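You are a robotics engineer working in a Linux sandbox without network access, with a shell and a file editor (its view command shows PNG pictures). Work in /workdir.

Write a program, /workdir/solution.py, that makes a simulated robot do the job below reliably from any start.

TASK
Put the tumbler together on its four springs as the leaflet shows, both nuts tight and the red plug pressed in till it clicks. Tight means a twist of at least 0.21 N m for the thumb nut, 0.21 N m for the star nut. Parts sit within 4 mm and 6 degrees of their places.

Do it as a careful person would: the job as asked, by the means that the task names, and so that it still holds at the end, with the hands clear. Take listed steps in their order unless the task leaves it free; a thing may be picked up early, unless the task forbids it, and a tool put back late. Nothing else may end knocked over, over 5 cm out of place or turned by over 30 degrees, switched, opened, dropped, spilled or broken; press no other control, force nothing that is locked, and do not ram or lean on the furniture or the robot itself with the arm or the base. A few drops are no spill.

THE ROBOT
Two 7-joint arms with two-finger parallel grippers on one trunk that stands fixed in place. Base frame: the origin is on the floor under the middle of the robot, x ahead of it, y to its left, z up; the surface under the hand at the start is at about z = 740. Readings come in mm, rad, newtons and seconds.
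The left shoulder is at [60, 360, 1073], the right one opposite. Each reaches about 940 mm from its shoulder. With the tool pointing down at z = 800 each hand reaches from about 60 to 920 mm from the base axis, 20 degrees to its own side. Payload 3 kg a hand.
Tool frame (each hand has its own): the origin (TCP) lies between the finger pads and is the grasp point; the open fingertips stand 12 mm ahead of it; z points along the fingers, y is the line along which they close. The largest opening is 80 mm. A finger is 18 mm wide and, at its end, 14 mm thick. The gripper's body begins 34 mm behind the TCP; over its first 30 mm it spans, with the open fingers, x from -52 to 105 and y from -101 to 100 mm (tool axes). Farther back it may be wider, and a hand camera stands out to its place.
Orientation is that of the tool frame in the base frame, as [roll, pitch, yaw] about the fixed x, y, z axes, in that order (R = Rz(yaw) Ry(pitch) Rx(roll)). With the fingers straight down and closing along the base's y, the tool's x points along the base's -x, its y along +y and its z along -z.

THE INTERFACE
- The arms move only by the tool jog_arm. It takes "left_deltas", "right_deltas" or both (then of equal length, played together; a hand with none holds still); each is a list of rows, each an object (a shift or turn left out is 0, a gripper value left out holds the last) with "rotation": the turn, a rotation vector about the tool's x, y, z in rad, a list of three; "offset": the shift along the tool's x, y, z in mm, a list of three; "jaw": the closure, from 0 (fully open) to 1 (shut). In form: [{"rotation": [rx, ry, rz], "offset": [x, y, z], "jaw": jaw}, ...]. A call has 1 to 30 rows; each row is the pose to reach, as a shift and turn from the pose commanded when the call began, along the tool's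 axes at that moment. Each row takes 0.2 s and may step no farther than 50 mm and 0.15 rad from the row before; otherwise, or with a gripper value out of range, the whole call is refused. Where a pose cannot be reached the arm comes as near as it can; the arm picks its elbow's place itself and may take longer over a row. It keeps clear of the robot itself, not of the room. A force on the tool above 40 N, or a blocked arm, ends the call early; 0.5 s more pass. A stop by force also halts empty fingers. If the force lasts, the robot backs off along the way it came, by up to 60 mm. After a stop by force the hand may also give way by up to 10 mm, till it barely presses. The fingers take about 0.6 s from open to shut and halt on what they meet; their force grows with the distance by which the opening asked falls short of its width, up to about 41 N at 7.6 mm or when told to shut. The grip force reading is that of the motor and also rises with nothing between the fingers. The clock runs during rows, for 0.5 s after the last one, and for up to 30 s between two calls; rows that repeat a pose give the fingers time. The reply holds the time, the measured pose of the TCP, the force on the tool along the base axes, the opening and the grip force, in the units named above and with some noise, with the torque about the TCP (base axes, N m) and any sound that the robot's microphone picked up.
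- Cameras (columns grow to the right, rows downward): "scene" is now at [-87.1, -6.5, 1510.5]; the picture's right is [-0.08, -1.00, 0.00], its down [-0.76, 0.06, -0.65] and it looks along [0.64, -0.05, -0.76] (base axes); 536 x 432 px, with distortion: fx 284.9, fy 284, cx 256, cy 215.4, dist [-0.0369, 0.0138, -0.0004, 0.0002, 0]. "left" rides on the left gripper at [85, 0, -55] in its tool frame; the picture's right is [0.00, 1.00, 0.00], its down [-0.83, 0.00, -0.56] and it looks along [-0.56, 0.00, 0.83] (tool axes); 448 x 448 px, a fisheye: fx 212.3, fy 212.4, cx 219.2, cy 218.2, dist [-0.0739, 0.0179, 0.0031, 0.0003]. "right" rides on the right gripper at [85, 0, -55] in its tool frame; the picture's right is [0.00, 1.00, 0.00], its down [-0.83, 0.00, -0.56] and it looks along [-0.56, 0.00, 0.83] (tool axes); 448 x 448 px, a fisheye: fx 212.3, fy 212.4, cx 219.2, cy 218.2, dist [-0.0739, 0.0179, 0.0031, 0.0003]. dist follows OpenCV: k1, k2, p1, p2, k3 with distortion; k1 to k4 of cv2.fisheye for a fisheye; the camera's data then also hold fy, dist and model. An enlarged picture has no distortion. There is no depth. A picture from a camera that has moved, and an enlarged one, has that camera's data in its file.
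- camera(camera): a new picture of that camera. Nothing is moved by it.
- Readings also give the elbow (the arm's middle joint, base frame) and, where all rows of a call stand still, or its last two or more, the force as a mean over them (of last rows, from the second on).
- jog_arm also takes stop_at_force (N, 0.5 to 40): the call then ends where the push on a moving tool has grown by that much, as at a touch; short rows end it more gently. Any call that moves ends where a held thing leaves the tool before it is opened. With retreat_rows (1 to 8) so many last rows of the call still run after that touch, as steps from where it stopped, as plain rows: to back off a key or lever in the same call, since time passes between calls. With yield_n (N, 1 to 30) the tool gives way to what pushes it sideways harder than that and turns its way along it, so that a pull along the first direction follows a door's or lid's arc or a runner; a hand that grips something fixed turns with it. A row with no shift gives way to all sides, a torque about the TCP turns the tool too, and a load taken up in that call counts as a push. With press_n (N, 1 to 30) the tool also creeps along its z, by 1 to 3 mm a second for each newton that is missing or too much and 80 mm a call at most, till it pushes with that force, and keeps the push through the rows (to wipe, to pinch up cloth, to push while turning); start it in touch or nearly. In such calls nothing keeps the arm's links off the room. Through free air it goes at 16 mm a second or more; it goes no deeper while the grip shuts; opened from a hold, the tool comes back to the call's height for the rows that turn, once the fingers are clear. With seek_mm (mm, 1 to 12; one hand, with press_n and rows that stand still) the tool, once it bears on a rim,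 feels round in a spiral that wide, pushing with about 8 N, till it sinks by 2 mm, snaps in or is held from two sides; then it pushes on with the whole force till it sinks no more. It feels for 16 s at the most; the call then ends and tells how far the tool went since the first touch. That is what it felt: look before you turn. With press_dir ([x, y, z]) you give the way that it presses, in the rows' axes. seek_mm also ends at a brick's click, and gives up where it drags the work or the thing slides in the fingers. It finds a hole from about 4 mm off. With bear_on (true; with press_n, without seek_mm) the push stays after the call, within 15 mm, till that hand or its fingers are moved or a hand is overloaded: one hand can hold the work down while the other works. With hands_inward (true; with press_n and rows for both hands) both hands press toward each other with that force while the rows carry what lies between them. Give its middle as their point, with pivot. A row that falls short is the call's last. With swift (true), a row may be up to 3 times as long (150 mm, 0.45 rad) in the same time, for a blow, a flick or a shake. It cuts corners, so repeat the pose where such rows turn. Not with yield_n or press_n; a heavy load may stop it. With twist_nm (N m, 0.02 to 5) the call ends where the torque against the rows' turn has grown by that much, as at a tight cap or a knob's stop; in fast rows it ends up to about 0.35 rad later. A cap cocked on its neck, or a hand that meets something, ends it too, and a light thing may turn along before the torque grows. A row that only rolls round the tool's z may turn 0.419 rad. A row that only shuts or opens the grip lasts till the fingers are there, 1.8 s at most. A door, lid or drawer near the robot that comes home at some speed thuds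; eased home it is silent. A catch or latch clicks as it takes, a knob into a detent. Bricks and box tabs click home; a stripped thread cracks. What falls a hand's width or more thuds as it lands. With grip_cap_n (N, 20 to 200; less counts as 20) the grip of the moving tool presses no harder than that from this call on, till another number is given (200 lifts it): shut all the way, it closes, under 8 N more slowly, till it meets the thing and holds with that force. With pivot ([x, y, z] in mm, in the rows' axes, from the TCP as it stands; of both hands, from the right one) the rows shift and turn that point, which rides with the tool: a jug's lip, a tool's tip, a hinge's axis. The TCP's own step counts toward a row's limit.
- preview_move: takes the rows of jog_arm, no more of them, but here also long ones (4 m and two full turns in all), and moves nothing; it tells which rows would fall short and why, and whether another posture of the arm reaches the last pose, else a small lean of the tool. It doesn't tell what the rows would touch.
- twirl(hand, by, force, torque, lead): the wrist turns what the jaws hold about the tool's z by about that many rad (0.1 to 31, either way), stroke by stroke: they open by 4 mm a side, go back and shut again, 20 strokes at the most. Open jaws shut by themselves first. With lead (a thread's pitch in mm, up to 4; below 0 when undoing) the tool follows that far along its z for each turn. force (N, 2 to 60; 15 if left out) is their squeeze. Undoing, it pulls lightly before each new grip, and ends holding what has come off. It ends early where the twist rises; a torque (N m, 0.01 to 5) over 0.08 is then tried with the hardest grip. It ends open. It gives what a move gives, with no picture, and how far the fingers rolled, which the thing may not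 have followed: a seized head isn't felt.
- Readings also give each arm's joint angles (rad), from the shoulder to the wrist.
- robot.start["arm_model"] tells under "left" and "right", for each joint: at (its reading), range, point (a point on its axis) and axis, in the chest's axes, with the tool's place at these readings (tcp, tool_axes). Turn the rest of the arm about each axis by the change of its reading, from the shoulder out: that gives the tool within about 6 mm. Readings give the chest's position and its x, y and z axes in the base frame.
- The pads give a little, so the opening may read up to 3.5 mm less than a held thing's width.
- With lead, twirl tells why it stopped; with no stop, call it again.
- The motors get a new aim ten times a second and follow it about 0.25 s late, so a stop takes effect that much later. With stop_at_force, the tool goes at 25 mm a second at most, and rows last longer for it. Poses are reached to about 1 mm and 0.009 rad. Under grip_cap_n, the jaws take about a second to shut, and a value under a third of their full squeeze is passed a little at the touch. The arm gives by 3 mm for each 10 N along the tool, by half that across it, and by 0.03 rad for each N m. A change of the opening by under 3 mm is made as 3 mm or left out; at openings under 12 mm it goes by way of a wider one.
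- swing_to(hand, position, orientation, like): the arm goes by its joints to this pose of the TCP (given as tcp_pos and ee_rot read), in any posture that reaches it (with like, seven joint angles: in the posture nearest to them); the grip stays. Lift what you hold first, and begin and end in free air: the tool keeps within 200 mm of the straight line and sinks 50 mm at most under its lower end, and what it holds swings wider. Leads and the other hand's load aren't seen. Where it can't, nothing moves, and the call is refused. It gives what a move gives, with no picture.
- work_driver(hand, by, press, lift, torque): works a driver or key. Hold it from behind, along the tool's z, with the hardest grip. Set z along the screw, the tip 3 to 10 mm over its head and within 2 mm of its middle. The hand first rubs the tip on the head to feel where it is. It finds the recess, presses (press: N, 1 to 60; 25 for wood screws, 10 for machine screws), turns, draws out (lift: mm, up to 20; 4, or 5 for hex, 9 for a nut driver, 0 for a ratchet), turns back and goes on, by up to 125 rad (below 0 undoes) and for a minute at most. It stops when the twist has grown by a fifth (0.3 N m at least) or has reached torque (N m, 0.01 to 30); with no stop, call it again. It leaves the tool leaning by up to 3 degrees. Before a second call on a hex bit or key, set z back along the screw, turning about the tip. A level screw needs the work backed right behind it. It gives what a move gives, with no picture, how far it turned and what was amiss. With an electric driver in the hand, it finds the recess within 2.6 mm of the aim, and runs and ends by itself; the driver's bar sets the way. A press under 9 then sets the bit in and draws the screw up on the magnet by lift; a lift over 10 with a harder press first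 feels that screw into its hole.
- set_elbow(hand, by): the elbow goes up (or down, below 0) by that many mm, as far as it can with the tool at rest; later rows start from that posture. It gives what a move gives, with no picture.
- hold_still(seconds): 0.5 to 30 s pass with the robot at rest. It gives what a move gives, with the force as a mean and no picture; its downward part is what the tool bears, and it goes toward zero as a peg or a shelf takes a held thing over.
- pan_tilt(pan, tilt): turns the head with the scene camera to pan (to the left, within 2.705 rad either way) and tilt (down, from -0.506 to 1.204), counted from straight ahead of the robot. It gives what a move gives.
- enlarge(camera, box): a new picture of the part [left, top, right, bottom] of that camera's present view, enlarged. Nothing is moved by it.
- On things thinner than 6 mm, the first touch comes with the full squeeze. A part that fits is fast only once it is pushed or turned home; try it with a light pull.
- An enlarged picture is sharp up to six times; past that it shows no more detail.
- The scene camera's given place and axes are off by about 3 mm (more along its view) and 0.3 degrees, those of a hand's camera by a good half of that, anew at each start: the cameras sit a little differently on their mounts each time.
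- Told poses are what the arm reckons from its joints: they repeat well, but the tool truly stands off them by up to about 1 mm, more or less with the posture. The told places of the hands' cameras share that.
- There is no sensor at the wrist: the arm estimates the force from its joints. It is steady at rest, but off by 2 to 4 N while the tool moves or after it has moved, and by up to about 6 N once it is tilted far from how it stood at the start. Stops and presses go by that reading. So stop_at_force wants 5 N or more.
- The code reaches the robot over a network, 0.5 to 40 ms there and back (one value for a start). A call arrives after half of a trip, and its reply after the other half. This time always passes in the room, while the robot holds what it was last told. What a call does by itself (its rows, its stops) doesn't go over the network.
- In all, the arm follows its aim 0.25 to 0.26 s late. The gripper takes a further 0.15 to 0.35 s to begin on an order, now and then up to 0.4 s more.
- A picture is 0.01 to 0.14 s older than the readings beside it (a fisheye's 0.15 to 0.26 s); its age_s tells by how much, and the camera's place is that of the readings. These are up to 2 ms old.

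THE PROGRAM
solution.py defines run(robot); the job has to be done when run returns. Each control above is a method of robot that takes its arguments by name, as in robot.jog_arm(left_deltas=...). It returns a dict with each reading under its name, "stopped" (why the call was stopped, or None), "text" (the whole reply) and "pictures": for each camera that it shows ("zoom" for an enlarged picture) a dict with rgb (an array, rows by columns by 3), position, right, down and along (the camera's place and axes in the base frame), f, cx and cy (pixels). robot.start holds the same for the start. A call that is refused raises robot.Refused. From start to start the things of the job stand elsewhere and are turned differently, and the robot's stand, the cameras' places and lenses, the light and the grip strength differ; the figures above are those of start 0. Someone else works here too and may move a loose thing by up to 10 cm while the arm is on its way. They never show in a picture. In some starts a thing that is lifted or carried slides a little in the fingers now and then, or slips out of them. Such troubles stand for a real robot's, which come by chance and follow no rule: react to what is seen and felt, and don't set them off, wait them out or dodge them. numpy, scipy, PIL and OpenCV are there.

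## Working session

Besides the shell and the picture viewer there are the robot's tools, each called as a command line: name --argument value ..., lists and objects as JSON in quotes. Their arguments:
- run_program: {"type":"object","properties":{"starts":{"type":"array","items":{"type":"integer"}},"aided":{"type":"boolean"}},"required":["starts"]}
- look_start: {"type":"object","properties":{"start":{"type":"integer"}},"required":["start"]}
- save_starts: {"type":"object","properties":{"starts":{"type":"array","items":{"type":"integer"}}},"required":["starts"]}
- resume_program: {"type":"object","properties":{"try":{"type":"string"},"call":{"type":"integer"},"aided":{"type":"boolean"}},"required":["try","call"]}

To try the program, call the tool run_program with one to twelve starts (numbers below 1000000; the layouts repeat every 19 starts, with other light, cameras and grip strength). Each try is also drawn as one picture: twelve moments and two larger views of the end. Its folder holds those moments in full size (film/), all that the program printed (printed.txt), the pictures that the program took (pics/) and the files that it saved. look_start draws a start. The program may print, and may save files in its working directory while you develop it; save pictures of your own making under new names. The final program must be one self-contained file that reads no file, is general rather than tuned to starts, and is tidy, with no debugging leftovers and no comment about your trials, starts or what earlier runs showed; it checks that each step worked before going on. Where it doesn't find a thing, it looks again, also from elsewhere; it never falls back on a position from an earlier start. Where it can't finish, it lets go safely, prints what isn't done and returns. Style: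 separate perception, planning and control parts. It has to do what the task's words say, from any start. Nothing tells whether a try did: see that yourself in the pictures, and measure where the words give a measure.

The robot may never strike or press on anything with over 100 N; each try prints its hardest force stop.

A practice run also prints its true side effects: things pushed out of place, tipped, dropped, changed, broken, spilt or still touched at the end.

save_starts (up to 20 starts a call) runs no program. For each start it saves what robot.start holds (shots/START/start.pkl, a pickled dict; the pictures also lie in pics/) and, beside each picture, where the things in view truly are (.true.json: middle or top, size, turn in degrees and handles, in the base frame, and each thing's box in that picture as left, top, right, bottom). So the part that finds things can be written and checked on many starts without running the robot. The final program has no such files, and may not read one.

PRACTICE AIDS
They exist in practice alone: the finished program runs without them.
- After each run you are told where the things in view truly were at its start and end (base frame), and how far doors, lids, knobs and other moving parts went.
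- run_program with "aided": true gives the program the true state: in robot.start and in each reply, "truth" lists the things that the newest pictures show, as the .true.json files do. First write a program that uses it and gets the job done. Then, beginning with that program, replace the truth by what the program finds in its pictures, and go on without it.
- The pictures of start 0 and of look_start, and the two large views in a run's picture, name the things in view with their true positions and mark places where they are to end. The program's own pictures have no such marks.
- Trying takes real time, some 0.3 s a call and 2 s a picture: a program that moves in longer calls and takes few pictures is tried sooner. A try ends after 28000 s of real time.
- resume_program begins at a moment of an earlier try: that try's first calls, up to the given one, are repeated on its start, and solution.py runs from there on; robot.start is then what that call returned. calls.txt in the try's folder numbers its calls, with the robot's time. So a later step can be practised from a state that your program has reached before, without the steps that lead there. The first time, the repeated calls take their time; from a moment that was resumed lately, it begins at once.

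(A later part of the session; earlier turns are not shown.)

run_program --starts '[38,40,42,47,48,49,52,54,55,57,46,59]' --aided true

```text
start 38: the program ran to its end; ended at 1799 s after 944 calls; force stops 0; side effects: none; picture: runs/032_start38/film.png
truly, at the start (base frame, mm): tumbler base middle [539.0, -16.0, 776.0], turned -107.0 degrees; coil spring middle [377.0, 72.0, 755.0], turned 113.0 degrees; coil spring middle [346.0, -108.0, 755.0], turned 156.0 degrees; coil spring middle [669.0, -228.0, 755.0], turned 125.0 degrees; coil spring middle [641.0, -326.0, 755.0], turned -132.0 degrees; shaker plate middle [708.0, 68.0, 796.0], turned -100.0 degrees; tumbler bowl middle [555.0, 165.0, 770.0], turned -90.0 degrees; clamp washer middle [664.0, -106.0, 744.0], turned -64.0 degrees; tumbler lid middle [559.0, -217.0, 751.0], turned 179.0 degrees; rubber washer middle [730.0, -86.0, 744.0], turned -168.0 degrees; thumb nut middle [671.0, -167.0, 747.0], turned 42.0 degrees; star nut middle [768.0, -335.0, 749.0], turned -111.0 degrees; filler plug middle [405.0, -178.0, 749.0], turned 134.0 degrees; cloth middle [596.0, -467.0, 756.0], its own corners [[549.0, -560.0, 752.0], [600.0, -549.0, 755.0], [592.0, -360.0, 741.0], [530.0, -453.0, 741.0]], 28% lying open; copper fan pendant middle [613.0, 325.0, 770.0], turned -90.0 degrees; gold fan pendant middle [577.0, 325.0, 770.0], turned -90.0 degrees
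truly, at the end (base frame, mm): tumbler base middle [539.0, -16.0, 776.0], turned -107.0 degrees; coil spring middle [576.0, 3.0, 815.0], turned 118.0 degrees; shaker plate middle [539.0, -16.0, 877.0], turned -109.0 degrees; tumbler bowl middle [538.0, -16.0, 865.0], turned -88.0 degrees; tumbler lid middle [539.0, -16.0, 901.0], turned -107.0 degrees; rubber washer middle [539.0, -16.0, 917.0], turned 155.0 degrees; star nut middle [539.0, -16.0, 930.0], turned -152.0 degrees; filler plug middle [528.0, -54.0, 902.0], turned -122.0 degrees; rack foot middle [605.0, 530.0, 859.0], turned -90.0 degrees; hook bar middle [497.0, 530.0, 748.0], turned -90.0 degrees; cloth middle [596.0, -467.0, 756.0], its own corners [[549.0, -560.0, 752.0], [600.0, -549.0, 755.0], [592.0, -360.0, 741.0], [530.0, -453.0, 741.0]], 28% lying open; leaflet middle [819.0, -620.0, 873.0], turned -90.0 degrees; hook bar middle [711.0, 530.0, 748.0], turned -90.0 degrees; gold fan pendant middle [577.0, 325.0, 770.0], turned -90.0 degrees; black fan pendant middle [541.0, 325.0, 770.0], turned -90.0 degrees; copper fan pendant middle [613.0, 325.0, 770.0], turned -90.0 degrees
While trying to fit the spring: the spring slipped out of the fingers.
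While trying to fit the spring: the spring slipped out of the fingers.
While trying to fit the bowl: the rod is not where it was.
While trying to fit the rubber washer: the fingers missed the rubber washer.
The tumbler is put together.
calls 944 real 3411 fitted 12

start 40: the program ran to its end; ended at 1354 s after 678 calls; force stops 0; side effects: none; picture: runs/032_start40/film.png
truly, at the start (base frame, mm): tumbler base middle [734.0, 64.0, 776.0], turned -78.0 degrees; coil spring middle [532.0, 112.0, 755.0], turned -140.0 degrees; coil spring middle [780.0, -67.0, 755.0], turned 85.0 degrees; coil spring middle [854.0, 81.0, 755.0], turned -39.0 degrees; coil spring middle [616.0, 103.0, 755.0], turned -2.0 degrees; shaker plate middle [792.0, 300.0, 796.0], turned 87.0 degrees; tumbler bowl middle [616.0, 263.0, 770.0], turned -35.0 degrees; clamp washer middle [528.0, -96.0, 744.0], turned 93.0 degrees; tumbler lid middle [655.0, -115.0, 751.0], turned -90.0 degrees; rubber washer middle [823.0, -183.0, 744.0], turned 13.0 degrees; thumb nut middle [832.0, -69.0, 747.0], turned -102.0 degrees; star nut middle [770.0, -248.0, 749.0], turned 49.0 degrees; filler plug middle [474.0, 129.0, 749.0], turned 171.0 degrees; copper fan pendant middle [605.0, 425.0, 770.0], turned -90.0 degrees; black fan pendant middle [641.0, 425.0, 770.0], turned -90.0 degrees; gold fan pendant middle [677.0, 425.0, 770.0], turned -90.0 degrees
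truly, at the end (base frame, mm): tumbler base middle [734.0, 64.0, 776.0], turned -78.0 degrees; coil spring middle [532.0, 112.0, 755.0], turned -140.0 degrees; coil spring middle [780.0, -67.0, 755.0], turned 85.0 degrees; coil spring middle [698.0, 86.0, 815.0], turned 3.0 degrees; coil spring middle [757.0, 99.0, 815.0], turned -50.0 degrees; shaker plate middle [798.0, 337.0, 796.0], turned 93.0 degrees; tumbler bowl middle [616.0, 263.0, 770.0], turned -35.0 degrees; clamp washer middle [528.0, -96.0, 744.0], turned 93.0 degrees; tumbler lid middle [655.0, -115.0, 751.0], turned -90.0 degrees; rubber washer middle [823.0, -183.0, 744.0], turned 13.0 degrees; thumb nut middle [832.0, -69.0, 747.0], turned -102.0 degrees; star nut middle [770.0, -248.0, 749.0], turned 49.0 degrees; filler plug middle [474.0, 129.0, 749.0], turned 171.0 degrees; hook bar middle [597.0, 630.0, 748.0], turned -90.0 degrees; copper fan pendant middle [605.0, 425.0, 770.0], turned -90.0 degrees; black fan pendant middle [641.0, 425.0, 770.0], turned -90.0 degrees
While trying to fit the spring: the spring is not where it was seen.
While trying to fit the spring: the spring is not where it was seen.
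While trying to fit the spring: the spring is not where it was seen.
While trying to fit the spring: the spring is not where it was seen.
While trying to fit the spring: the spring is not where it was seen.
While trying to fit the spring: the spring is not where it was seen.
While trying to fit the spring: the spring is not where it was seen.
While trying to fit the spring: the spring is not where it was seen.
While trying to fit the spring: the spring is not where it was seen.
While trying to fit the spring: the spring is not where it was seen.
While trying to fit the spring: the spring is not where it was seen.
While trying to fit the spring: the spring is not where it was seen.
Stopped: could not fit the spring. Not fitted: spring, spring, plate, bowl, clamp washer, thumb nut, lid, rubber washer, star nut, plug.
calls 678 real 2209 fitted 2

start 42: the program ran to its end; ended at 1481 s after 786 calls; force stops 0; side effects: none; picture: runs/032_start42/film.png
truly, at the start (base frame, mm): tumbler base middle [612.0, -7.0, 776.0], turned 87.0 degrees; coil spring middle [434.0, -60.0, 755.0], turned 134.0 degrees; coil spring middle [535.0, -120.0, 755.0], turned 90.0 degrees; coil spring middle [662.0, -119.0, 755.0], turned -47.0 degrees; coil spring middle [762.0, -32.0, 755.0], turned -88.0 degrees; shaker plate middle [715.0, 153.0, 796.0], turned -87.0 degrees; tumbler bowl middle [491.0, 180.0, 770.0], turned -16.0 degrees; clamp washer middle [716.0, -170.0, 744.0], turned -143.0 degrees; tumbler lid middle [581.0, -249.0, 751.0], turned -175.0 degrees; rubber washer middle [801.0, -339.0, 744.0], turned -13.0 degrees; thumb nut middle [698.0, -292.0, 747.0], turned -81.0 degrees; star nut middle [847.0, -279.0, 749.0], turned 154.0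 degrees; filler plug middle [381.0, -30.0, 749.0], turned 80.0 degrees; copper fan pendant middle [613.0, 325.0, 770.0], turned -90.0 degrees; black fan pendant middle [649.0, 325.0, 770.0], turned -90.0 degrees; gold fan pendant middle [577.0, 325.0, 770.0], turned -90.0 degrees
truly, at the end (base frame, mm): tumbler base middle [612.0, -7.0, 776.0], turned 87.0 degrees; coil spring middle [644.0, 20.0, 815.0], turned -117.0 degrees; shaker plate middle [611.0, -7.0, 877.0], turned -95.0 degrees; tumbler bowl middle [612.0, -8.0, 865.0], turned -6.0 degrees; clamp washer middle [612.0, -7.0, 874.0], turned -148.0 degrees; tumbler lid middle [611.0, -7.0, 901.0], turned 87.0 degrees; rubber washer middle [611.0, -7.0, 917.0], turned -7.0 degrees; thumb nut middle [611.0, -7.0, 886.0], turned -104.0 degrees; star nut middle [611.0, -7.0, 930.0], turned 110.0 degrees; filler plug middle [613.0, 33.0, 902.0], turned 86.0 degrees; rack foot middle [605.0, 530.0, 859.0], turned -90.0 degrees; hook bar middle [497.0, 530.0, 748.0], turned -90.0 degrees; cloth middle [596.0, -467.0, 756.0], its own corners [[549.0, -560.0, 752.0], [600.0, -549.0, 755.0], [592.0, -360.0, 741.0], [530.0, -453.0, 741.0]], 28% lying open; leaflet middle [819.0, -620.0, 873.0], turned -90.0 degrees; hook bar middle [711.0, 530.0, 748.0], turned -90.0 degrees; gold fan pendant middle [577.0, 325.0, 770.0], turned -90.0 degrees
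While trying to fit the spring: the fingers missed the spring.
While trying to fit the bowl: the rod is not where it was.
The tumbler is put together.
calls 786 real 3036 fitted 12

start 47: the program ran to its end; ended at 1543 s after 793 calls; force stops 0; side effects: none; picture: runs/032_start47/film.png
truly, at the start (base frame, mm): tumbler base middle [590.0, -75.0, 776.0], turned -90.0 degrees; coil spring middle [720.0, -76.0, 755.0], turned -61.0 degrees; coil spring middle [705.0, -20.0, 755.0], turned 106.0 degrees; coil spring middle [489.0, -130.0, 755.0], turned 156.0 degrees; coil spring middle [708.0, -271.0, 755.0], turned -16.0 degrees; shaker plate middle [707.0, 104.0, 796.0], turned -85.0 degrees; tumbler bowl middle [479.0, 130.0, 770.0], turned 154.0 degrees; clamp washer middle [744.0, -215.0, 744.0], turned -96.0 degrees; tumbler lid middle [375.0, -257.0, 751.0], turned -106.0 degrees; rubber washer middle [556.0, -243.0, 744.0], turned -83.0 degrees; thumb nut middle [615.0, -256.0, 747.0], turned 10.0 degrees; star nut middle [801.0, -423.0, 749.0], turned -6.0 degrees; filler plug middle [759.0, -359.0, 749.0], turned 178.0 degrees; copper fan pendant middle [505.0, 275.0, 770.0], turned -90.0 degrees; black fan pendant middle [541.0, 275.0, 770.0], turned -90.0 degrees; gold fan pendant middle [577.0, 275.0, 770.0], turned -90.0 degrees
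truly, at the end (base frame, mm): tumbler base middle [590.0, -75.0, 776.0], turned -90.0 degrees; coil spring middle [620.0, -46.0, 815.0], turned -22.0 degrees; shaker plate middle [590.0, -75.0, 877.0], turned -92.0 degrees; tumbler bowl middle [590.0, -74.0, 865.0], turned 148.0 degrees; tumbler lid middle [590.0, -75.0, 901.0], turned -92.0 degrees; rubber washer middle [590.0, -74.0, 917.0], turned -90.0 degrees; star nut middle [590.0, -75.0, 930.0], turned -44.0 degrees; filler plug middle [589.0, -115.0, 902.0], turned -117.0 degrees; cloth middle [596.0, -517.0, 756.0], its own corners [[549.0, -610.0, 752.0], [600.0, -599.0, 755.0], [592.0, -410.0, 741.0], [530.0, -503.0, 741.0]], 28% lying open; rack foot middle [605.0, 480.0, 859.0], turned -90.0 degrees; hook bar middle [497.0, 480.0, 748.0], turned -90.0 degrees; leaflet middle [819.0, -670.0, 873.0], turned -90.0 degrees; hook bar middle [711.0, 480.0, 748.0], turned -90.0 degrees; hook bar middle [774.0, 480.0, 748.0], turned -90.0 degrees; gold fan pendant middle [577.0, 275.0, 770.0], turned -90.0 degrees; black fan pendant middle [541.0, 275.0, 770.0], turned -90.0 degrees
While trying to fit the plate: the plate slipped out of the fingers.
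While trying to fit the plug: the plug slipped out of the fingers.
The tumbler is put together.
calls 793 real 3088 fitted 12

start 48: the program ran to its end; ended at 1867 s after 1019 calls; force stops 2, the hardest at 55 N; side effects: none; picture: runs/032_start48/film.png
truly, at the start (base frame, mm): tumbler base middle [640.0, -75.0, 776.0], turned -90.0 degrees; coil spring middle [529.0, -27.0, 755.0], turned -9.0 degrees; coil spring middle [791.0, -270.0, 755.0], turned 3.0 degrees; coil spring middle [796.0, -216.0, 755.0], turned -57.0 degrees; coil spring middle [574.0, -295.0, 755.0], turned -8.0 degrees; shaker plate middle [771.0, 108.0, 796.0], turned -90.0 degrees; tumbler bowl middle [589.0, 114.0, 770.0], turned 30.0 degrees; clamp washer middle [857.0, -347.0, 744.0], turned 113.0 degrees; tumbler lid middle [427.0, -189.0, 751.0], turned -108.0 degrees; rubber washer middle [586.0, -251.0, 744.0], turned -73.0 degrees; thumb nut middle [798.0, -49.0, 747.0], turned 75.0 degrees; star nut middle [797.0, -104.0, 749.0], turned 167.0 degrees; filler plug middle [624.0, -194.0, 749.0], turned 10.0 degrees; copper fan pendant middle [663.0, 275.0, 770.0], turned -90.0 degrees; gold fan pendant middle [627.0, 275.0, 770.0], turned -90.0 degrees; black fan pendant middle [699.0, 275.0, 770.0], turned -90.0 degrees
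truly, at the end (base frame, mm): tumbler base middle [640.0, -75.0, 776.0], turned -90.0 degrees; coil spring middle [670.0, -46.0, 815.0], turned 1.0 degrees; shaker plate middle [640.0, -75.0, 877.0], turned -92.0 degrees; tumbler bowl middle [640.0, -76.0, 865.0], turned -24.0 degrees; tumbler lid middle [640.0, -74.0, 901.0], turned -89.0 degrees; rubber washer middle [640.0, -75.0, 917.0], turned -73.0 degrees; star nut middle [799.0, -260.0, 755.0], turned -73.0 degrees; filler plug middle [480.0, -41.0, 749.0], turned 139.0 degrees; cloth middle [646.0, -517.0, 756.0], its own corners [[599.0, -610.0, 752.0], [650.0, -599.0, 755.0], [642.0, -410.0, 741.0], [580.0, -503.0, 741.0]], 28% lying open; hook bar middle [547.0, 480.0, 748.0], turned -90.0 degrees; rack foot middle [655.0, 480.0, 859.0], turned -90.0 degrees; hook bar middle [761.0, 480.0, 748.0], turned -90.0 degrees; leaflet middle [869.0, -670.0, 873.0], turned -90.0 degrees; copper fan pendant middle [555.0, 275.0, 770.0], turned -90.0 degrees; black fan pendant middle [591.0, 275.0, 770.0], turned -90.0 degrees; gold fan pendant middle [627.0, 275.0, 770.0], turned -90.0 degrees
While trying to fit the bowl: the bowl slipped out of the fingers.
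While trying to fit the thumb nut: the thumb nut is not where it was seen.
While trying to fit the rubber washer: the fingers missed the rubber washer.
While trying to fit the star nut: the star nut is not where it was seen.
While trying to fit the star nut: the star nut is not where it was seen.
While trying to fit the star nut: the star nut is not where it was seen.
While trying to fit the star nut: the left hand met something: stopped in row 7 (left hand): the force on the tool passed its limit at 40 N (the readings are from after the stop); the commanded pose is now the measured one.
While trying to fit the star nut: the star nut is not where it was seen.
While trying to fit the star nut: the star nut is not where it was seen.
While trying to fit the star nut: the star nut is not where it was seen.
While trying to fit the star nut: the left hand met something: stopped in row 7 (left hand): the force on the tool passed its limit at 55 N (the readings are from after the stop); the commanded pose is now the measured one.
Stopped: could not fit the star nut. Not fitted: star nut, plug.
calls 1019 real 3055 fitted 10

start 49: the program ran to its end; ended at 1642 s after 863 calls; force stops 1, the hardest at 42 N; side effects: none; picture: runs/032_start49/film.png
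truly, at the start (base frame, mm): tumbler base middle [685.0, 36.0, 776.0], turned -96.0 degrees; coil spring middle [747.0, -165.0, 755.0], turned 69.0 degrees; coil spring middle [803.0, 294.0, 755.0], turned -8.0 degrees; coil spring middle [819.0, 73.0, 755.0], turned 40.0 degrees; coil spring middle [806.0, -114.0, 755.0], turned -163.0 degrees; shaker plate middle [825.0, 200.0, 796.0], turned -90.0 degrees; tumbler bowl middle [624.0, 236.0, 770.0], turned -166.0 degrees; clamp washer middle [767.0, -323.0, 744.0], turned 96.0 degrees; tumbler lid middle [492.0, -144.0, 751.0], turned -124.0 degrees; rubber washer middle [697.0, -74.0, 744.0], turned 128.0 degrees; thumb nut middle [624.0, -125.0, 747.0], turned -85.0 degrees; star nut middle [796.0, -40.0, 749.0], turned 8.0 degrees; filler plug middle [796.0, -176.0, 749.0], turned 177.0 degrees; copper fan pendant middle [605.0, 375.0, 770.0], turned -90.0 degrees; black fan pendant middle [641.0, 375.0, 770.0], turned -90.0 degrees; gold fan pendant middle [677.0, 375.0, 770.0], turned -90.0 degrees
truly, at the end (base frame, mm): tumbler base middle [685.0, 36.0, 776.0], turned -96.0 degrees; coil spring middle [711.0, 3.0, 815.0], turned -7.0 degrees; coil spring middle [652.0, 9.0, 815.0], turned -138.0 degrees; shaker plate middle [685.0, 35.0, 877.0], turned -97.0 degrees; tumbler bowl middle [684.0, 36.0, 865.0], turned -171.0 degrees; tumbler lid middle [684.0, 35.0, 901.0], turned -96.0 degrees; rubber washer middle [685.0, 36.0, 917.0], turned 176.0 degrees; star nut middle [685.0, 35.0, 930.0], turned -19.0 degrees; filler plug middle [681.0, -5.0, 902.0], turned -4.0 degrees; hook bar middle [597.0, 580.0, 748.0], turned -90.0 degrees; rack foot middle [705.0, 580.0, 859.0], turned -90.0 degrees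; copper fan pendant middle [605.0, 375.0, 770.0], turned -90.0 degrees; black fan pendant middle [641.0, 375.0, 770.0], turned -90.0 degrees; cloth middle [696.0, -417.0, 756.0], its own corners [[649.0, -510.0, 752.0], [700.0, -499.0, 755.0], [692.0, -310.0, 741.0], [630.0, -403.0, 741.0]], 28% lying open; gold fan pendant middle [677.0, 375.0, 770.0], turned -90.0 degrees; copper fan pendant middle [713.0, 375.0, 770.0], turned -90.0 degrees
While trying to fit the rubber washer: the fingers missed the rubber washer.
While trying to fit the plug: the plug slipped out of the fingers.
The tumbler is put together.
calls 863 real 3136 fitted 12

start 52: the program ran to its end; ended at 1398 s after 726 calls; force stops 0; side effects: none; picture: runs/032_start52/film.png
truly, at the start (base frame, mm): tumbler base middle [584.0, -42.0, 776.0], turned -88.0 degrees; coil spring middle [463.0, -15.0, 755.0], turned -38.0 degrees; coil spring middle [652.0, -152.0, 755.0], turned -42.0 degrees; coil spring middle [401.0, -83.0, 755.0], turned 159.0 degrees; coil spring middle [747.0, -75.0, 755.0], turned -108.0 degrees; shaker plate middle [704.0, 167.0, 796.0], turned -109.0 degrees; tumbler bowl middle [442.0, 172.0, 770.0], turned 153.0 degrees; clamp washer middle [698.0, -29.0, 744.0], turned -179.0 degrees; tumbler lid middle [380.0, -205.0, 751.0], turned 94.0 degrees; rubber washer middle [791.0, -282.0, 744.0], turned -166.0 degrees; thumb nut middle [571.0, -153.0, 747.0], turned 152.0 degrees; star nut middle [755.0, -362.0, 749.0], turned 171.0 degrees; filler plug middle [718.0, -250.0, 749.0], turned 154.0 degrees; cloth middle [596.0, -467.0, 756.0], its own corners [[549.0, -560.0, 752.0], [600.0, -549.0, 755.0], [592.0, -360.0, 741.0], [530.0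, -453.0, 741.0]], 28% lying open; copper fan pendant middle [505.0, 325.0, 770.0], turned -90.0 degrees; black fan pendant middle [541.0, 325.0, 770.0], turned -90.0 degrees
truly, at the end (base frame, mm): tumbler base middle [584.0, -42.0, 776.0], turned -88.0 degrees; coil spring middle [613.0, -12.0, 815.0], turned -40.0 degrees; coil spring middle [554.0, -12.0, 815.0], turned -52.0 degrees; coil spring middle [614.0, -71.0, 815.0], turned 158.0 degrees; coil spring middle [554.0, -72.0, 815.0], turned -112.0 degrees; shaker plate middle [583.0, -42.0, 877.0], turned -90.0 degrees; tumbler bowl middle [583.0, -42.0, 865.0], turned 145.0 degrees; clamp washer middle [584.0, -42.0, 874.0], turned -115.0 degrees; tumbler lid middle [583.0, -42.0, 901.0], turned -81.0 degrees; rubber washer middle [584.0, -42.0, 917.0], turned -157.0 degrees; thumb nut middle [583.0, -42.0, 886.0], turned 149.0 degrees; star nut middle [583.0, -42.0, 930.0], turned 134.0 degrees; filler plug middle [589.0, -82.0, 902.0], turned -78.0 degrees; rack foot middle [605.0, 530.0, 859.0], turned -90.0 degrees; hook bar middle [497.0, 530.0, 748.0], turned -90.0 degrees; cloth middle [596.0, -467.0, 756.0], its own corners [[549.0, -560.0, 752.0], [600.0, -549.0, 755.0], [592.0, -360.0, 741.0], [530.0, -453.0, 741.0]], 28% lying open
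The tumbler is put together.
calls 726 real 2800 fitted 12

start 54: the program ran to its end; ended at 1350 s after 685 calls; force stops 0; side effects: none; picture: runs/032_start54/film.png
truly, at the start (base frame, mm): tumbler base middle [594.0, -102.0, 776.0], turned 87.0 degrees; coil spring middle [550.0, 76.0, 755.0], turned -138.0 degrees; coil spring middle [633.0, 200.0, 755.0], turned 13.0 degrees; coil spring middle [705.0, -221.0, 755.0], turned 150.0 degrees; coil spring middle [691.0, -278.0, 755.0], turned -20.0 degrees; shaker plate middle [709.0, 59.0, 796.0], turned 171.0 degrees; tumbler bowl middle [430.0, 112.0, 770.0], turned -67.0 degrees; clamp washer middle [427.0, -69.0, 744.0], turned 139.0 degrees; tumbler lid middle [469.0, -283.0, 751.0], turned -100.0 degrees; rubber washer middle [753.0, -96.0, 744.0], turned 156.0 degrees; thumb nut middle [748.0, -283.0, 747.0], turned -155.0 degrees; star nut middle [781.0, -363.0, 749.0], turned 115.0 degrees; filler plug middle [477.0, -130.0, 749.0], turned 82.0 degrees; copper fan pendant middle [505.0, 275.0, 770.0], turned -90.0 degrees; cloth middle [596.0, -517.0, 756.0], its own corners [[550.0, -610.0, 752.0], [600.0, -599.0, 755.0], [592.0, -410.0, 741.0], [530.0, -503.0, 741.0]], 28% lying open; black fan pendant middle [541.0, 275.0, 770.0], turned -90.0 degrees
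truly, at the end (base frame, mm): tumbler base middle [594.0, -102.0, 776.0], turned 86.0 degrees; coil spring middle [567.0, -70.0, 815.0], turned -141.0 degrees; coil spring middle [562.0, -129.0, 815.0], turned -27.0 degrees; coil spring middle [626.0, -75.0, 815.0], turned 153.0 degrees; coil spring middle [621.0, -134.0, 815.0], turned -28.0 degrees; shaker plate middle [594.0, -102.0, 877.0], turned 174.0 degrees; tumbler bowl middle [594.0, -101.0, 865.0], turned -74.0 degrees; clamp washer middle [595.0, -102.0, 874.0], turned 134.0 degrees; tumbler lid middle [593.0, -103.0, 901.0], turned 85.0 degrees; rubber washer middle [593.0, -102.0, 917.0], turned 171.0 degrees; thumb nut middle [594.0, -102.0, 886.0], turned 178.0 degrees; star nut middle [594.0, -102.0, 930.0], turned 80.0 degrees; filler plug middle [597.0, -63.0, 902.0], turned 18.0 degrees; cloth middle [596.0, -517.0, 756.0], its own corners [[550.0, -610.0, 752.0], [600.0, -599.0, 755.0], [592.0, -410.0, 741.0], [530.0, -503.0, 741.0]], 28% lying open; rack foot middle [605.0, 480.0, 859.0], turned -90.0 degrees; hook bar middle [497.0, 480.0, 748.0], turned -90.0 degrees
The tumbler is put together.
calls 685 real 2814 fitted 12

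start 55: the program ran to its end; ended at 1477 s after 785 calls; force stops 0; side effects: none; picture: runs/032_start55/film.png
truly, at the start (base frame, mm): tumbler base middle [597.0, -19.0, 776.0], turned -94.0 degrees; coil spring middle [763.0, -194.0, 755.0], turned 114.0 degrees; coil spring middle [598.0, -158.0, 755.0], turned -165.0 degrees; coil spring middle [377.0, -94.0, 755.0], turned 132.0 degrees; coil spring middle [725.0, -19.0, 755.0], turned 41.0 degrees; shaker plate middle [642.0, 155.0, 796.0], turned 170.0 degrees; tumbler bowl middle [367.0, 131.0, 770.0], turned -109.0 degrees; clamp washer middle [713.0, -350.0, 744.0], turned 60.0 degrees; tumbler lid middle [393.0, -240.0, 751.0], turned -173.0 degrees; rubber washer middle [768.0, -47.0, 744.0], turned 96.0 degrees; thumb nut middle [443.0, -48.0, 747.0], turned 41.0 degrees; star nut middle [592.0, -256.0, 749.0], turned -90.0 degrees; filler plug middle [725.0, -132.0, 749.0], turned -91.0 degrees; gold fan pendant middle [577.0, 325.0, 770.0], turned -90.0 degrees; black fan pendant middle [541.0, 325.0, 770.0], turned -90.0 degrees; copper fan pendant middle [613.0, 325.0, 770.0], turned -90.0 degrees
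truly, at the end (base frame, mm): tumbler base middle [597.0, -19.0, 776.0], turned -94.0 degrees; coil spring middle [570.0, 13.0, 815.0], turned 108.0 degrees; coil spring middle [629.0, 8.0, 815.0], turned -163.0 degrees; coil spring middle [565.0, -46.0, 815.0], turned 46.0 degrees; shaker plate middle [597.0, -19.0, 877.0], turned 174.0 degrees; tumbler bowl middle [597.0, -20.0, 865.0], turned -119.0 degrees; clamp washer middle [598.0, -19.0, 874.0], turned 61.0 degrees; tumbler lid middle [598.0, -19.0, 901.0], turned -96.0 degrees; rubber washer middle [598.0, -19.0, 917.0], turned 121.0 degrees; thumb nut middle [597.0, -19.0, 886.0], turned 22.0 degrees; star nut middle [597.0, -19.0, 930.0], turned -136.0 degrees; filler plug middle [594.0, -58.0, 902.0], turned 24.0 degrees; rack foot middle [605.0, 530.0, 859.0], turned -90.0 degrees; hook bar middle [497.0, 530.0, 748.0], turned -90.0 degrees; cloth middle [596.0, -467.0, 756.0], its own corners [[549.0, -560.0, 752.0], [600.0, -549.0, 755.0], [592.0, -360.0, 741.0], [530.0, -453.0, 741.0]], 28% lying open; leaflet middle [819.0, -620.0, 873.0], turned -90.0 degrees
While trying to fit the spring: the fingers missed the spring.
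The tumbler is put together.
calls 785 real 3033 fitted 12

start 57: the program ran to its end; ended at 1558 s after 848 calls; force stops 0; side effects: none; picture: runs/032_start57/film.png
truly, at the start (base frame, mm): tumbler base middle [539.0, -16.0, 776.0], turned -107.0 degrees; coil spring middle [377.0, 72.0, 755.0], turned 113.0 degrees; coil spring middle [346.0, -108.0, 755.0], turned 156.0 degrees; coil spring middle [669.0, -228.0, 755.0], turned 125.0 degrees; coil spring middle [641.0, -326.0, 755.0], turned -132.0 degrees; shaker plate middle [708.0, 68.0, 796.0], turned -100.0 degrees; tumbler bowl middle [555.0, 165.0, 770.0], turned -90.0 degrees; clamp washer middle [664.0, -106.0, 744.0], turned -64.0 degrees; tumbler lid middle [559.0, -217.0, 751.0], turned 179.0 degrees; rubber washer middle [730.0, -86.0, 744.0], turned -168.0 degrees; thumb nut middle [671.0, -167.0, 747.0], turned 42.0 degrees; star nut middle [768.0, -335.0, 749.0], turned -111.0 degrees; filler plug middle [405.0, -178.0, 749.0], turned 134.0 degrees; copper fan pendant middle [505.0, 325.0, 770.0], turned -90.0 degrees; black fan pendant middle [541.0, 325.0, 770.0], turned -90.0 degrees; gold fan pendant middle [577.0, 325.0, 770.0], turned -90.0 degrees
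truly, at the end (base frame, mm): tumbler base middle [539.0, -16.0, 776.0], turned -107.0 degrees; coil spring middle [576.0, 3.0, 815.0], turned 115.0 degrees; shaker plate middle [539.0, -16.0, 877.0], turned -109.0 degrees; tumbler bowl middle [538.0, -16.0, 865.0], turned -91.0 degrees; tumbler lid middle [539.0, -16.0, 901.0], turned -103.0 degrees; rubber washer middle [538.0, -17.0, 917.0], turned -176.0 degrees; star nut middle [539.0, -16.0, 930.0], turned -169.0 degrees; filler plug middle [530.0, -55.0, 902.0], turned 92.0 degrees; rack foot middle [605.0, 530.0, 859.0], turned -90.0 degrees; hook bar middle [497.0, 530.0, 748.0], turned -90.0 degrees; cloth middle [596.0, -467.0, 756.0], its own corners [[549.0, -560.0, 752.0], [600.0, -549.0, 755.0], [592.0, -360.0, 741.0], [530.0, -453.0, 741.0]], 28% lying open; leaflet middle [819.0, -620.0, 873.0], turned -90.0 degrees; hook bar middle [711.0, 530.0, 748.0], turned -90.0 degrees; gold fan pendant middle [577.0, 325.0, 770.0], turned -90.0 degrees; black fan pendant middle [541.0, 325.0, 770.0], turned -90.0 degrees; copper fan pendant middle [613.0, 325.0, 770.0], turned -90.0 degrees
While trying to fit the bowl: the bowl slipped out of the fingers.
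While trying to fit the plug: the plug slipped out of the fingers.
The tumbler is put together.
calls 848 real 3064 fitted 12

start 46: the program ran to its end; ended at 2724 s after 1785 calls; force stops 0; side effects: none; picture: runs/032_start46/film.png
truly, at the start (base frame, mm): tumbler base middle [590.0, 25.0, 776.0], turned -90.0 degrees; coil spring middle [600.0, -210.0, 755.0], turned 87.0 degrees; coil spring middle [395.0, -11.0, 755.0], turned -139.0 degrees; coil spring middle [761.0, 11.0, 755.0], turned -133.0 degrees; coil spring middle [460.0, -11.0, 755.0], turned 38.0 degrees; shaker plate middle [725.0, 200.0, 796.0], turned -90.0 degrees; tumbler bowl middle [566.0, 218.0, 770.0], turned -82.0 degrees; clamp washer middle [706.0, -21.0, 744.0], turned 149.0 degrees; tumbler lid middle [483.0, -184.0, 751.0], turned -96.0 degrees; rubber washer middle [458.0, 83.0, 744.0], turned 57.0 degrees; thumb nut middle [742.0, -155.0, 747.0], turned 66.0 degrees; star nut middle [765.0, 100.0, 749.0], turned 172.0 degrees; filler plug middle [374.0, 33.0, 749.0], turned 1.0 degrees; copper fan pendant middle [505.0, 375.0, 770.0], turned -90.0 degrees; black fan pendant middle [541.0, 375.0, 770.0], turned -90.0 degrees; gold fan pendant middle [577.0, 375.0, 770.0], turned -90.0 degrees
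truly, at the end (base frame, mm): tumbler base middle [590.0, 25.0, 776.0], turned -90.0 degrees; coil spring middle [633.0, 38.0, 809.0], turned 30.0 degrees; shaker plate middle [587.0, 25.0, 865.0], turned 26.0 degrees; tumbler bowl middle [587.0, 25.0, 853.0], turned 33.0 degrees; tumbler lid middle [587.0, 26.0, 890.0], turned 27.0 degrees; rubber washer middle [587.0, 25.0, 905.0], turned 176.0 degrees; star nut middle [587.0, 25.0, 919.0], turned -120.0 degrees; filler plug middle [374.0, 33.0, 749.0], turned 1.0 degrees; rack foot middle [605.0, 580.0, 859.0], turned -90.0 degrees; hook bar middle [497.0, 580.0, 748.0], turned -90.0 degrees; leaflet middle [819.0, -570.0, 873.0], turned -90.0 degrees; cloth middle [596.0, -417.0, 756.0], its own corners [[549.0, -510.0, 752.0], [600.0, -499.0, 755.0], [592.0, -310.0, 741.0], [530.0, -403.0, 741.0]], 28% lying open; black fan pendant middle [541.0, 375.0, 770.0], turned -90.0 degrees; gold fan pendant middle [577.0, 375.0, 770.0], turned -90.0 degrees; copper fan pendant middle [505.0, 375.0, 770.0], turned -90.0 degrees; copper fan pendant middle [613.0, 375.0, 770.0], turned -90.0 degrees
While trying to fit the spring: the spring slipped out of the fingers.
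While trying to fit the star nut: the star nut does not sit in its place.
While trying to fit the star nut: the star nut is not to be seen.
While trying to fit the star nut: the star nut is not where it was seen.
While trying to fit the star nut: the star nut is not where it was seen.
While trying to fit the star nut: the star nut is not to be seen.
While trying to fit the star nut: the star nut is not where it was seen.
While trying to fit the star nut: the star nut has been moved.
While trying to fit the star nut: the star nut has been moved.
Stopped: could not fit the star nut. Not fitted: star nut, plug.
calls 1785 real 4392 fitted 10

start 59: the program ran to its end; ended at 1677 s after 874 calls; force stops 0; side effects: none; picture: runs/032_start59/film.png
truly, at the start (base frame, mm): tumbler base middle [734.0, 64.0, 776.0], turned -78.0 degrees; coil spring middle [532.0, 112.0, 755.0], turned -140.0 degrees; coil spring middle [780.0, -67.0, 755.0], turned 85.0 degrees; coil spring middle [854.0, 81.0, 755.0], turned -39.0 degrees; coil spring middle [616.0, 103.0, 755.0], turned -2.0 degrees; shaker plate middle [792.0, 301.0, 796.0], turned 87.0 degrees; tumbler bowl middle [616.0, 263.0, 770.0], turned -35.0 degrees; clamp washer middle [528.0, -96.0, 744.0], turned 93.0 degrees; tumbler lid middle [655.0, -115.0, 751.0], turned -90.0 degrees; rubber washer middle [823.0, -183.0, 744.0], turned 13.0 degrees; thumb nut middle [832.0, -69.0, 747.0], turned -102.0 degrees; star nut middle [770.0, -247.0, 749.0], turned 49.0 degrees; filler plug middle [474.0, 129.0, 749.0], turned 171.0 degrees; copper fan pendant middle [605.0, 425.0, 770.0], turned -90.0 degrees; black fan pendant middle [641.0, 425.0, 770.0], turned -90.0 degrees; gold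 fan pendant middle [677.0, 425.0, 770.0], turned -90.0 degrees
truly, at the end (base frame, mm): tumbler base middle [734.0, 64.0, 776.0], turned -78.0 degrees; shaker plate middle [734.0, 64.0, 877.0], turned 101.0 degrees; tumbler bowl middle [733.0, 64.0, 865.0], turned -54.0 degrees; clamp washer middle [734.0, 64.0, 874.0], turned 62.0 degrees; tumbler lid middle [735.0, 64.0, 901.0], turned -81.0 degrees; rubber washer middle [735.0, 64.0, 917.0], turned -39.0 degrees; thumb nut middle [734.0, 64.0, 886.0], turned -128.0 degrees; star nut middle [734.0, 64.0, 930.0], turned 6.0 degrees; filler plug middle [741.0, 24.0, 902.0], turned -119.0 degrees; copper fan pendant middle [605.0, 425.0, 770.0], turned -90.0 degrees; hook bar middle [597.0, 630.0, 748.0], turned -90.0 degrees; black fan pendant middle [641.0, 425.0, 770.0], turned -90.0 degrees; gold fan pendant middle [677.0, 425.0, 770.0], turned -90.0 degrees; rack foot middle [705.0, 630.0, 859.0], turned -90.0 degrees; copper fan pendant middle [713.0, 425.0, 770.0], turned -90.0 degrees; black fan pendant middle [749.0, 425.0, 770.0], turned -90.0 degrees
While trying to fit the clamp washer: the fingers missed the clamp washer.
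The tumbler is put together.
calls 874 real 3275 fitted 12
```

```bash
cd /workdir; cat dev/sh.py; grep -v "^#[0-9]*   \." runs/032_start40/log.txt | cut -c1-260 | head -120
```

```text
import sys,re,glob
d=sorted(glob.glob(f'/workdir/runs/{sys.argv[1]}'))[-1]; a,b=int(sys.argv[2]),int(sys.argv[3])
for l in open(d+'/log.txt'):
    m=re.match(r'#(\d+) ',l)
    if m and a<=int(m[1])<=b: print(re.sub(r' +',' ',l.rstrip()).replace('<fit_next','').replace('<retry','')[:int(sys.argv[4]) if len(sys.argv)>4 else 260])
#0 >> survey  real 0
#29 FIT BASE refine_base<survey<retry [734.94  65.43 740.     0.     0.     0.2 ] d [0.12 3.24 0.   0.   0.   0.  ] s=0.42 err [ 0.94  1.43 -6.  ] yaw 12/-78 tilt 0
#29 FIT BASE refine_base<survey<retry [735.26  65.35 740.     0.     0.     0.2 ] d [ 0.32 -0.08  0.    0.    0.   -0.  ] s=0.55 err [ 1.26  1.35 -6.  ] yaw 12/-78 tilt 0
#29 base [735.26  65.35 740.     0.     0.     0.2 ] sprin(617,103) sprin(532,111) sprin(779,-68) sprin(854,80) plate(795,300) bowl(616,262) clamp(527,-97) thumb(832,-71) lid(655,-115) rubbe(820,-182) star (770,-246) plug(473,129)
#29 >> measure_base real 102
#36 >> calibrate left real 118
#63 mount [-83.15  -0.42  53.35] base [735.26  65.35 741.1    0.     0.     0.2 ] table 741.1
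#63 >> calibrate right real 187
#95 mount [-85.64 -13.74  58.77] base [733.81  63.18 741.1    0.     0.     0.2 ] table 741.1
#95 >> survey real 263
#127 FIT BASE refine_base<survey<measure_base [734.06  63.22 741.1    0.     0.     0.2 ] d [0.25 0.04 0.   0.   0.   0.  ] s=0.62 err [ 0.06 -0.78 -4.9 ] yaw 12/-78 tilt 0
#127 FIT BASE refine_base<survey<measure_base [734.11  63.18 741.1    0.     0.     0.2 ] d [ 0.04 -0.04  0.    0.    0.   -0.  ] s=0.70 err [ 0.11 -0.82 -4.9 ] yaw 12/-78 tilt 0
#127 base [733.81  63.18 741.1    0.     0.     0.2 ] sprin(854,474) sprin(618,103) sprin(858,80) sprin(762,332) lid(655,-114)
#127 BASE [733.81  63.18 741.1    0.     0.     0.2 ] 11.729569629916561 [([734.0, 64.0, 776.0], -78.0)]
#127 >> fit_next real 372
#131 FIT SPRING inspect<fetch<fit_next [617.15 102.67 741.1    0.     0.     0.  ] d [-1.07  0.12  0.    0.    0.    0.  ] s=0.70 err [ 1.15 -0.33  1.35] yaw 0/-2 tilt 0
#131 TINT spring 0.27
#131 >> pick left ('spring', array([617.15, 102.67, 741.1 ,   0.  ,   0.  ,   0.  ])) real 432
#136 FIT SPRING pick<fetch<fit_next [616.24 103.25 741.1    0.     0.     0.  ] d [-0.92  0.58  0.    0.    0.    0.  ] s=0.59 err [0.24 0.25 1.35] yaw 0/-2 tilt 0
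#148 FIT PEG aim_at<fit_spring<fit_next [757.06  98.34 741.1    0.     0.     0.2 ] d [0.21 0.04 0.   0.   0.   0.  ] s=0.88 
#148 >> insert left    real 462
#157 FIT SPRING confirm<fit_next<retry [757.19  99.86 801.1    0.     0.     0.2 ] d [0.12 1.52 0.   0.   0.   0.  ] s=0.62 err [0.19 0.86 1.35] yaw 12/-50 tilt 0
#157 STATE base:[734.0, 64.0, 776.0]/-78/0 spring:[757.0, 99.0, 815.0]/-50/0
#157 >> fit_next real 480
#161 FIT SPRING inspect<fetch<fit_next [750.62 326.35 741.1    0.     0.     0.  ] d [-11.23  -5.89   0.     0.     0.     0.  ] s=0.16 err [ -6.38 227.35 -58.65] yaw 0/-50 tilt 0
#161 MISHAP fit_next the spring is not where it was seen
#161 >> survey  real 508
#188 FIT BASE refine_base<survey<retry [733.86  62.87 741.1    0.     0.     0.2 ] d [ 0.04 -0.31  0.    0.    0.    0.  ] s=0.62 err [-0.14 -1.13 -4.9 ] yaw 12/-78 tilt 0
#188 FIT BASE refine_base<survey<retry [733.81  62.83 741.1    0.     0.     0.21] d [-0.04 -0.04  0.    0.    0.    0.  ] s=0.69 err [-0.19 -1.17 -4.9 ] yaw 12/-78 tilt 0
#188 base [733.81  63.18 741.1    0.     0.     0.2 ] sprin(856,478) sprin(858,81) sprin(756,324) clamp(772,342) lid(655,-114)
#188 >> fit_next real 595
#201 STANCE spring 0 [753.13 327.   741.1    0.     0.     0.  ] s=0.13 true 0 [757.0, 99.0, 815.0]
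#201 FIT SPRING inspect<fetch<fit_next [745.9  318.29 741.1    0.     0.     0.  ] d [-7.23 -8.71  0.    0.    0.    0.  ] s=0.16 err [-11.1  219.29 -58.65] yaw 0/-50 tilt 0
#201 MISHAP fit_next the spring is not where it was seen
#201 >> survey  real 641
#230 FIT BASE refine_base<survey<retry [733.94  63.1  741.1    0.     0.     0.2 ] d [ 0.12 -0.08  0.    0.    0.    0.  ] s=0.60 err [-0.06 -0.9  -4.9 ] yaw 12/-78 tilt 0
#230 FIT BASE refine_base<survey<retry [733.98  63.05 741.1    0.     0.     0.2 ] d [ 0.04 -0.04  0.    0.    0.    0.  ] s=0.68 err [-0.02 -0.95 -4.9 ] yaw 12/-78 tilt 0
#230 base [733.81  63.18 741.1    0.     0.     0.2 ] sprin(762,362) sprin(858,478) sprin(857,82) clamp(758,339) thumb(706,-394) lid(655,-113) star (628,446)
#230 >> fit_next real 727
#242 STANCE spring 0 [757.03 360.15 741.1    0.     0.     0.  ] s=0.14 true 0 [757.0, 99.0, 815.0]
#242 FIT SPRING inspect<fetch<fit_next [756.8  358.89 741.1    0.     0.     0.  ] d [-0.23 -1.26  0.    0.    0.    0.  ] s=0.18 err [ -0.2  259.89 -58.65] yaw 0/-50 tilt 0
#242 MISHAP fit_next the spring is not where it was seen
#242 >> survey  real 841
#273 FIT BASE refine_base<survey<retry [729.28  62.83 741.1    0.     0.     0.2 ] d [22.62 -7.51  0.    0.    0.    0.  ] s=0.26 err [-4.72 -1.17 -4.9 ] yaw 12/-78 tilt 0
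#273 FIT BASE refine_base<survey<retry [733.    63.31 741.1    0.     0.     0.2 ] d [ 3.72  0.48  0.    0.    0.   -0.  ] s=0.64 err [-1.   -0.69 -4.9 ] yaw 12/-78 tilt 0
#273 base [733.    63.31 741.1    0.     0.     0.2 ] sprin(870,66) sprin(778,382) sprin(652,-440) clamp(768,364) lid(653,-117)
#273 >> fit_next real 946
#286 STANCE spring 90 [ 668.22 -449.37  741.1     0.      0.      0.1 ] s=0.15 true 0 [780.0, -67.0, 755.0]
#286 MISHAP fit_next the spring is not where it was seen
#286 >> survey  real 1001
#316 FIT BASE refine_base<survey<retry [733.74  63.44 741.1    0.     0.     0.2 ] d [0.74 0.12 0.   0.   0.   0.  ] s=0.62 err [-0.26 -0.56 -4.9 ] yaw 12/-78 tilt 0
#316 FIT BASE refine_base<survey<retry [733.74  63.44 741.1    0.     0.     0.21] d [0. 0. 0. 0. 0. 0.] s=0.69 err [-0.26 -0.56 -4.9 ] yaw 12/-78 tilt 0
#316 base [733.    63.31 741.1    0.     0.     0.2 ] sprin(858,476) sprin(854,81) sprin(807,93) clamp(756,353) lid(654,-115) star (631,450)
#316 >> fit_next real 1079
#327 STANCE spring 0 [854.58  80.3  741.1    0.     0.     0.  ] s=0.61 true 0 [854.0, 81.0, 755.0]
#327 FIT SPRING inspect<fetch<fit_next [854.98  80.55 741.1    0.     0.     0.  ] d [0.4  0.25 0.   0.   0.   0.  ] s=0.76 err [ 0.98 -0.45  1.35] yaw 0/-39 tilt 0
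#327 TINT spring 0.15
#327 >> shift ('spring', array([854.98,  80.55, 741.1 ,   0.  ,   0.  ,   0.  ])) real 1134
#327 >> pick left ('spring', array([854.98,  80.55, 741.1 ,   0.  ,   0.  ,   0.  ])) real 1135
#332 FIT SPRING pick<shift<fetch [855.31  81.05 741.1    0.     0.     0.  ] d [0.33 0.5  0.   0.   0.   0.  ] s=0.64 err [1.31 0.05 1.35] yaw 0/-39 tilt 0
#338 >> put_aside left real 1158
#355 STANCE spring 0 [779.91 219.01 741.1    0.     0.    -5.4 ] s=0.56 true 0 [780.0, 220.0, 755.0]
#355 FIT SPRING inspect<fetch<fit_next [780.39 219.74 741.1    0.     0.    -5.4 ] d [0.48 0.73 0.   0.   0.   0.  ] s=0.75 err [ 0.39 -0.26  1.35] yaw -309/7 tilt 0
#355 TINT spring 0.16
#355 >> pick left ('spring', array([780.39, 219.74, 741.1 ,   0.  ,   0.  ,   0.88])) real 1192
#359 FIT SPRING pick<fetch<fit_next [780.26 220.24 741.1    0.     0.     0.88] d [-0.12  0.5   0.    0.    0.    0.  ] s=0.57 err [0.26 0.24 1.35] yaw 51/7 tilt 0
#370 FIT PEG aim_at<fit_spring<fit_next [698.9   86.13 741.1    0.     0.     0.2 ] d [ 0.99 -0.25  0.    0.    0.    0.  ] s=0.89 
#370 >> insert left    real 1225
#379 FIT SPRING confirm<fit_next<retry [698.65  86.62 801.1    0.     0.     0.2 ] d [-0.25  0.48  0.    0.    0.    0.  ] s=0.62 err [0.65 0.62 1.35] yaw 12/3 tilt 0
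#379 STATE base:[734.0, 64.0, 776.0]/-78/0 spring:[698.0, 86.0, 815.0]/3/0 spring:[757.0, 99.0, 815.0]/-50/0
#379 >> fit_next real 1246
#390 STANCE spring 0 [793.48  80.37 741.1    0.     0.     0.  ] s=0.15 true 0 [757.0, 99.0, 815.0]
#390 FIT SPRING inspect<fetch<fit_next [795.85  70.44 741.1    0.     0.     0.  ] d [ 2.37 -9.93  0.    0.    0.    0.  ] s=0.16 err [ 38.85 -28.56 -58.65] yaw 0/-50 tilt 0
#390 MISHAP fit_next the spring is not where it was seen
#390 >> survey  real 1295
#417 FIT BASE refine_base<survey<retry [733.87  63.35 741.1    0.     0.     0.2 ] d [0.87 0.04 0.   0.   0.   0.  ] s=0.58 err [-0.13 -0.65 -4.9 ] yaw 12/-78 tilt 0
#417 FIT BASE refine_base<survey<retry [733.87  63.35 741.1    0.     0.     0.2 ] d [0. 0. 0. 0. 0. 0.] s=0.67 err [-0.13 -0.65 -4.9 ] yaw 12/-78 tilt 0
#417 base [733.    63.31 741.1    0.     0.     0.2 ] sprin(856,472) sprin(766,364) clamp(758,336) lid(654,-114)
#417 >> fit_next real 1367
#429 STANCE spring 0 [762.2  364.08 741.1    0.     0.     0.  ] s=0.13 true 0 [757.0, 99.0, 815.0]
#429 FIT SPRING inspect<fetch<fit_next [761.15 364.76 741.1    0.     0.     0.  ] d [-1.05  0.67  0.    0.    0.    0.  ] s=0.20 err [  4.15 265.76 -58.65] yaw 0/-50 tilt 0
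#429 MISHAP fit_next the spring is not where it was seen
#429 >> survey  real 1402
#456 FIT BASE refine_base<survey<retry [733.99  63.   741.1    0.     0.     0.2 ] d [ 0.99 -0.31  0.    0.    0.    0.  ] s=0.60 err [-0.01 -1.   -4.9 ] yaw 12/-78 tilt 0
#456 FIT BASE refine_base<survey<retry [733.95  62.96 741.1    0.     0.     0.2 ] d [-0.04 -0.04  0.    0.    0.   -0.  ] s=0.68 err [-0.05 -1.04 -4.9 ] yaw 11/-78 tilt 0
#456 base [733.95  62.96 741.1    0.     0.     0.2 ] sprin(858,476) sprin(850,360) clamp(759,359) lid(655,-114)
#456 >> fit_next real 1471
#472 STANCE spring 0 [846.05 356.63 741.1    0.     0.     0.  ] s=0.19 true 0 [757.0, 99.0, 815.0]
#472 FIT SPRING inspect<fetch<fit_next [846.7  359.66 741.1    0.     0.     0.  ] d [0.65 3.03 0.   0.   0.   0.  ] s=0.15 err [ 89.7  260.66 -58.65] yaw 0/-50 tilt 0
#472 MISHAP fit_next the spring is not where it was seen
#472 >> survey  real 1525
#499 FIT BASE refine_base<survey<retry [733.74  63.44 741.1    0.     0.     0.2 ] d [-0.21  0.48  0.    0.    0.    0.  ] s=0.58 err [-0.26 -0.56 -4.9 ] yaw 11/-78 tilt 0
#499 FIT BASE refine_base<survey<retry [733.78  63.35 741.1    0.     0.     0.21] d [ 0.04 -0.08  0.    0.    0.    0.  ] s=0.67 err [-0.22 -0.65 -4.9 ] yaw 12/-78 tilt 0
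#499 base [733.95  62.96 741.1    0.     0.     0.2 ] sprin(778,378) sprin(650,-430) clamp(767,365) thumb(697,-325) lid(654,-117)
#499 >> fit_next real 1610
#512 STANCE spring 0 [ 654.58 -422.9   741.1     0.      0.      0.  ] s=0.14 true 0 [780.0, -67.0, 755.0]
#512 FIT SPRING inspect<fetch<fit_next [ 665.03 -419.08  741.1     0.      0.      0.  ] d [10.45  3.82  0.    0.    0.    0.  ] s=0.17 err [-114.97 -352.08    1.35] yaw 0/85 tilt 0
#512 MISHAP fit_next the spring is not where it was seen
#512 >> survey  real 1676
#545 FIT BASE refine_base<survey<retry [733.95  63.   741.1    0.     0.     0.2 ] d [0.   0.04 0.   0.   0.   0.  ] s=0.58 err [-0.05 -1.   -4.9 ] yaw 11/-78 tilt 0
#545 FIT BASE refine_base<survey<retry [733.95  62.88 741.1    0.     0.     0.21] d [ 0.   -0.12  0.    0.    0.    0.01] s=0.67 err [-0.05 -1.12 -4.9 ] yaw 12/-78 tilt 0
#545 base [733.95  62.96 741.1    0.     0.     0.2 ] sprin(858,476) sprin(766,366) clamp(757,339) lid(655,-114)
#545 >> fit_next real 1778
#557 STANCE spring 0 [771.05 375.62 741.1    0.     0.     0.  ] s=0.16 true 0 [757.0, 99.0, 815.0]
#557 FIT SPRING inspect<fetch<fit_next [773.82 377.34 741.1    0.     0.     0.  ] d [2.77 1.72 0.   0.   0.   0.  ] s=0.17 err [ 16.82 278.34 -58.65] yaw 0/-50 tilt 0
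#557 MISHAP fit_next the spring is not where it was seen
#557 >> survey  real 1815
#586 FIT BASE refine_base<survey<retry [733.99  63.13 741.1    0.     0.     0.2 ] d [0.04 0.17 0.   0.   0.   0.  ] s=0.55 err [-0.01 -0.87 -4.9 ] yaw 11/-78 tilt 0
#586 FIT BASE refine_base<survey<retry [733.95  63.04 741.1    0.     0.     0.2 ] d [-0.04 -0.08  0.    0.    0.    0.  ] s=0.65 err [-0.05 -0.96 -4.9 ] yaw 12/-78 tilt 0
#586 base [733.95  62.96 741.1    0.     0.     0.2 ] sprin(634,368) sprin(756,372) clamp(842,-389) thumb(675,-387) lid(654,-116) star (463,-565)
#586 >> fit_next real 1901
#598 STANCE spring 90 [645.95 385.6  741.1    0.     0.     1.5 ] s=0.13 true 0 [532.0, 112.0, 755.0]
#598 MISHAP fit_next the spring is not where it was seen
#598 >> survey  real 1952
#626 FIT BASE refine_base<survey<retry [733.74  63.13 741.1    0.     0.     0.2 ] d [-0.21  0.17  0.    0.    0.    0.  ] s=0.61 err [-0.26 -0.87 -4.9 ] yaw 11/-78 tilt 0
#626 FIT BASE refine_base<survey<retry [733.74  63.13 741.1    0.     0.     0.21] d [0.   0.   0.   0.   0.   0.01] s=0.68 err [-0.26 -0.87 -4.9 ] yaw 12/-78 tilt 0
#626 base [733.95  62.96 741.1    0.     0.     0.2 ] sprin(856,474) sprin(762,362) clamp(759,340) lid(655,-114)
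#626 >> fit_next real 2030
#638 STANCE spring 0 [763.42 368.62 741.1    0.     0.     0.  ] s=0.13 true 0 [757.0, 99.0, 815.0]
#638 FIT SPRING inspect<fetch<fit_next [755.36 379.47 741.1    0.     0.     0.  ] d [-8.06 10.85  0.    0.    0.    0.  ] s=0.18 err [ -1.64 280.47 -58.65] yaw 0/-50 tilt 0
```

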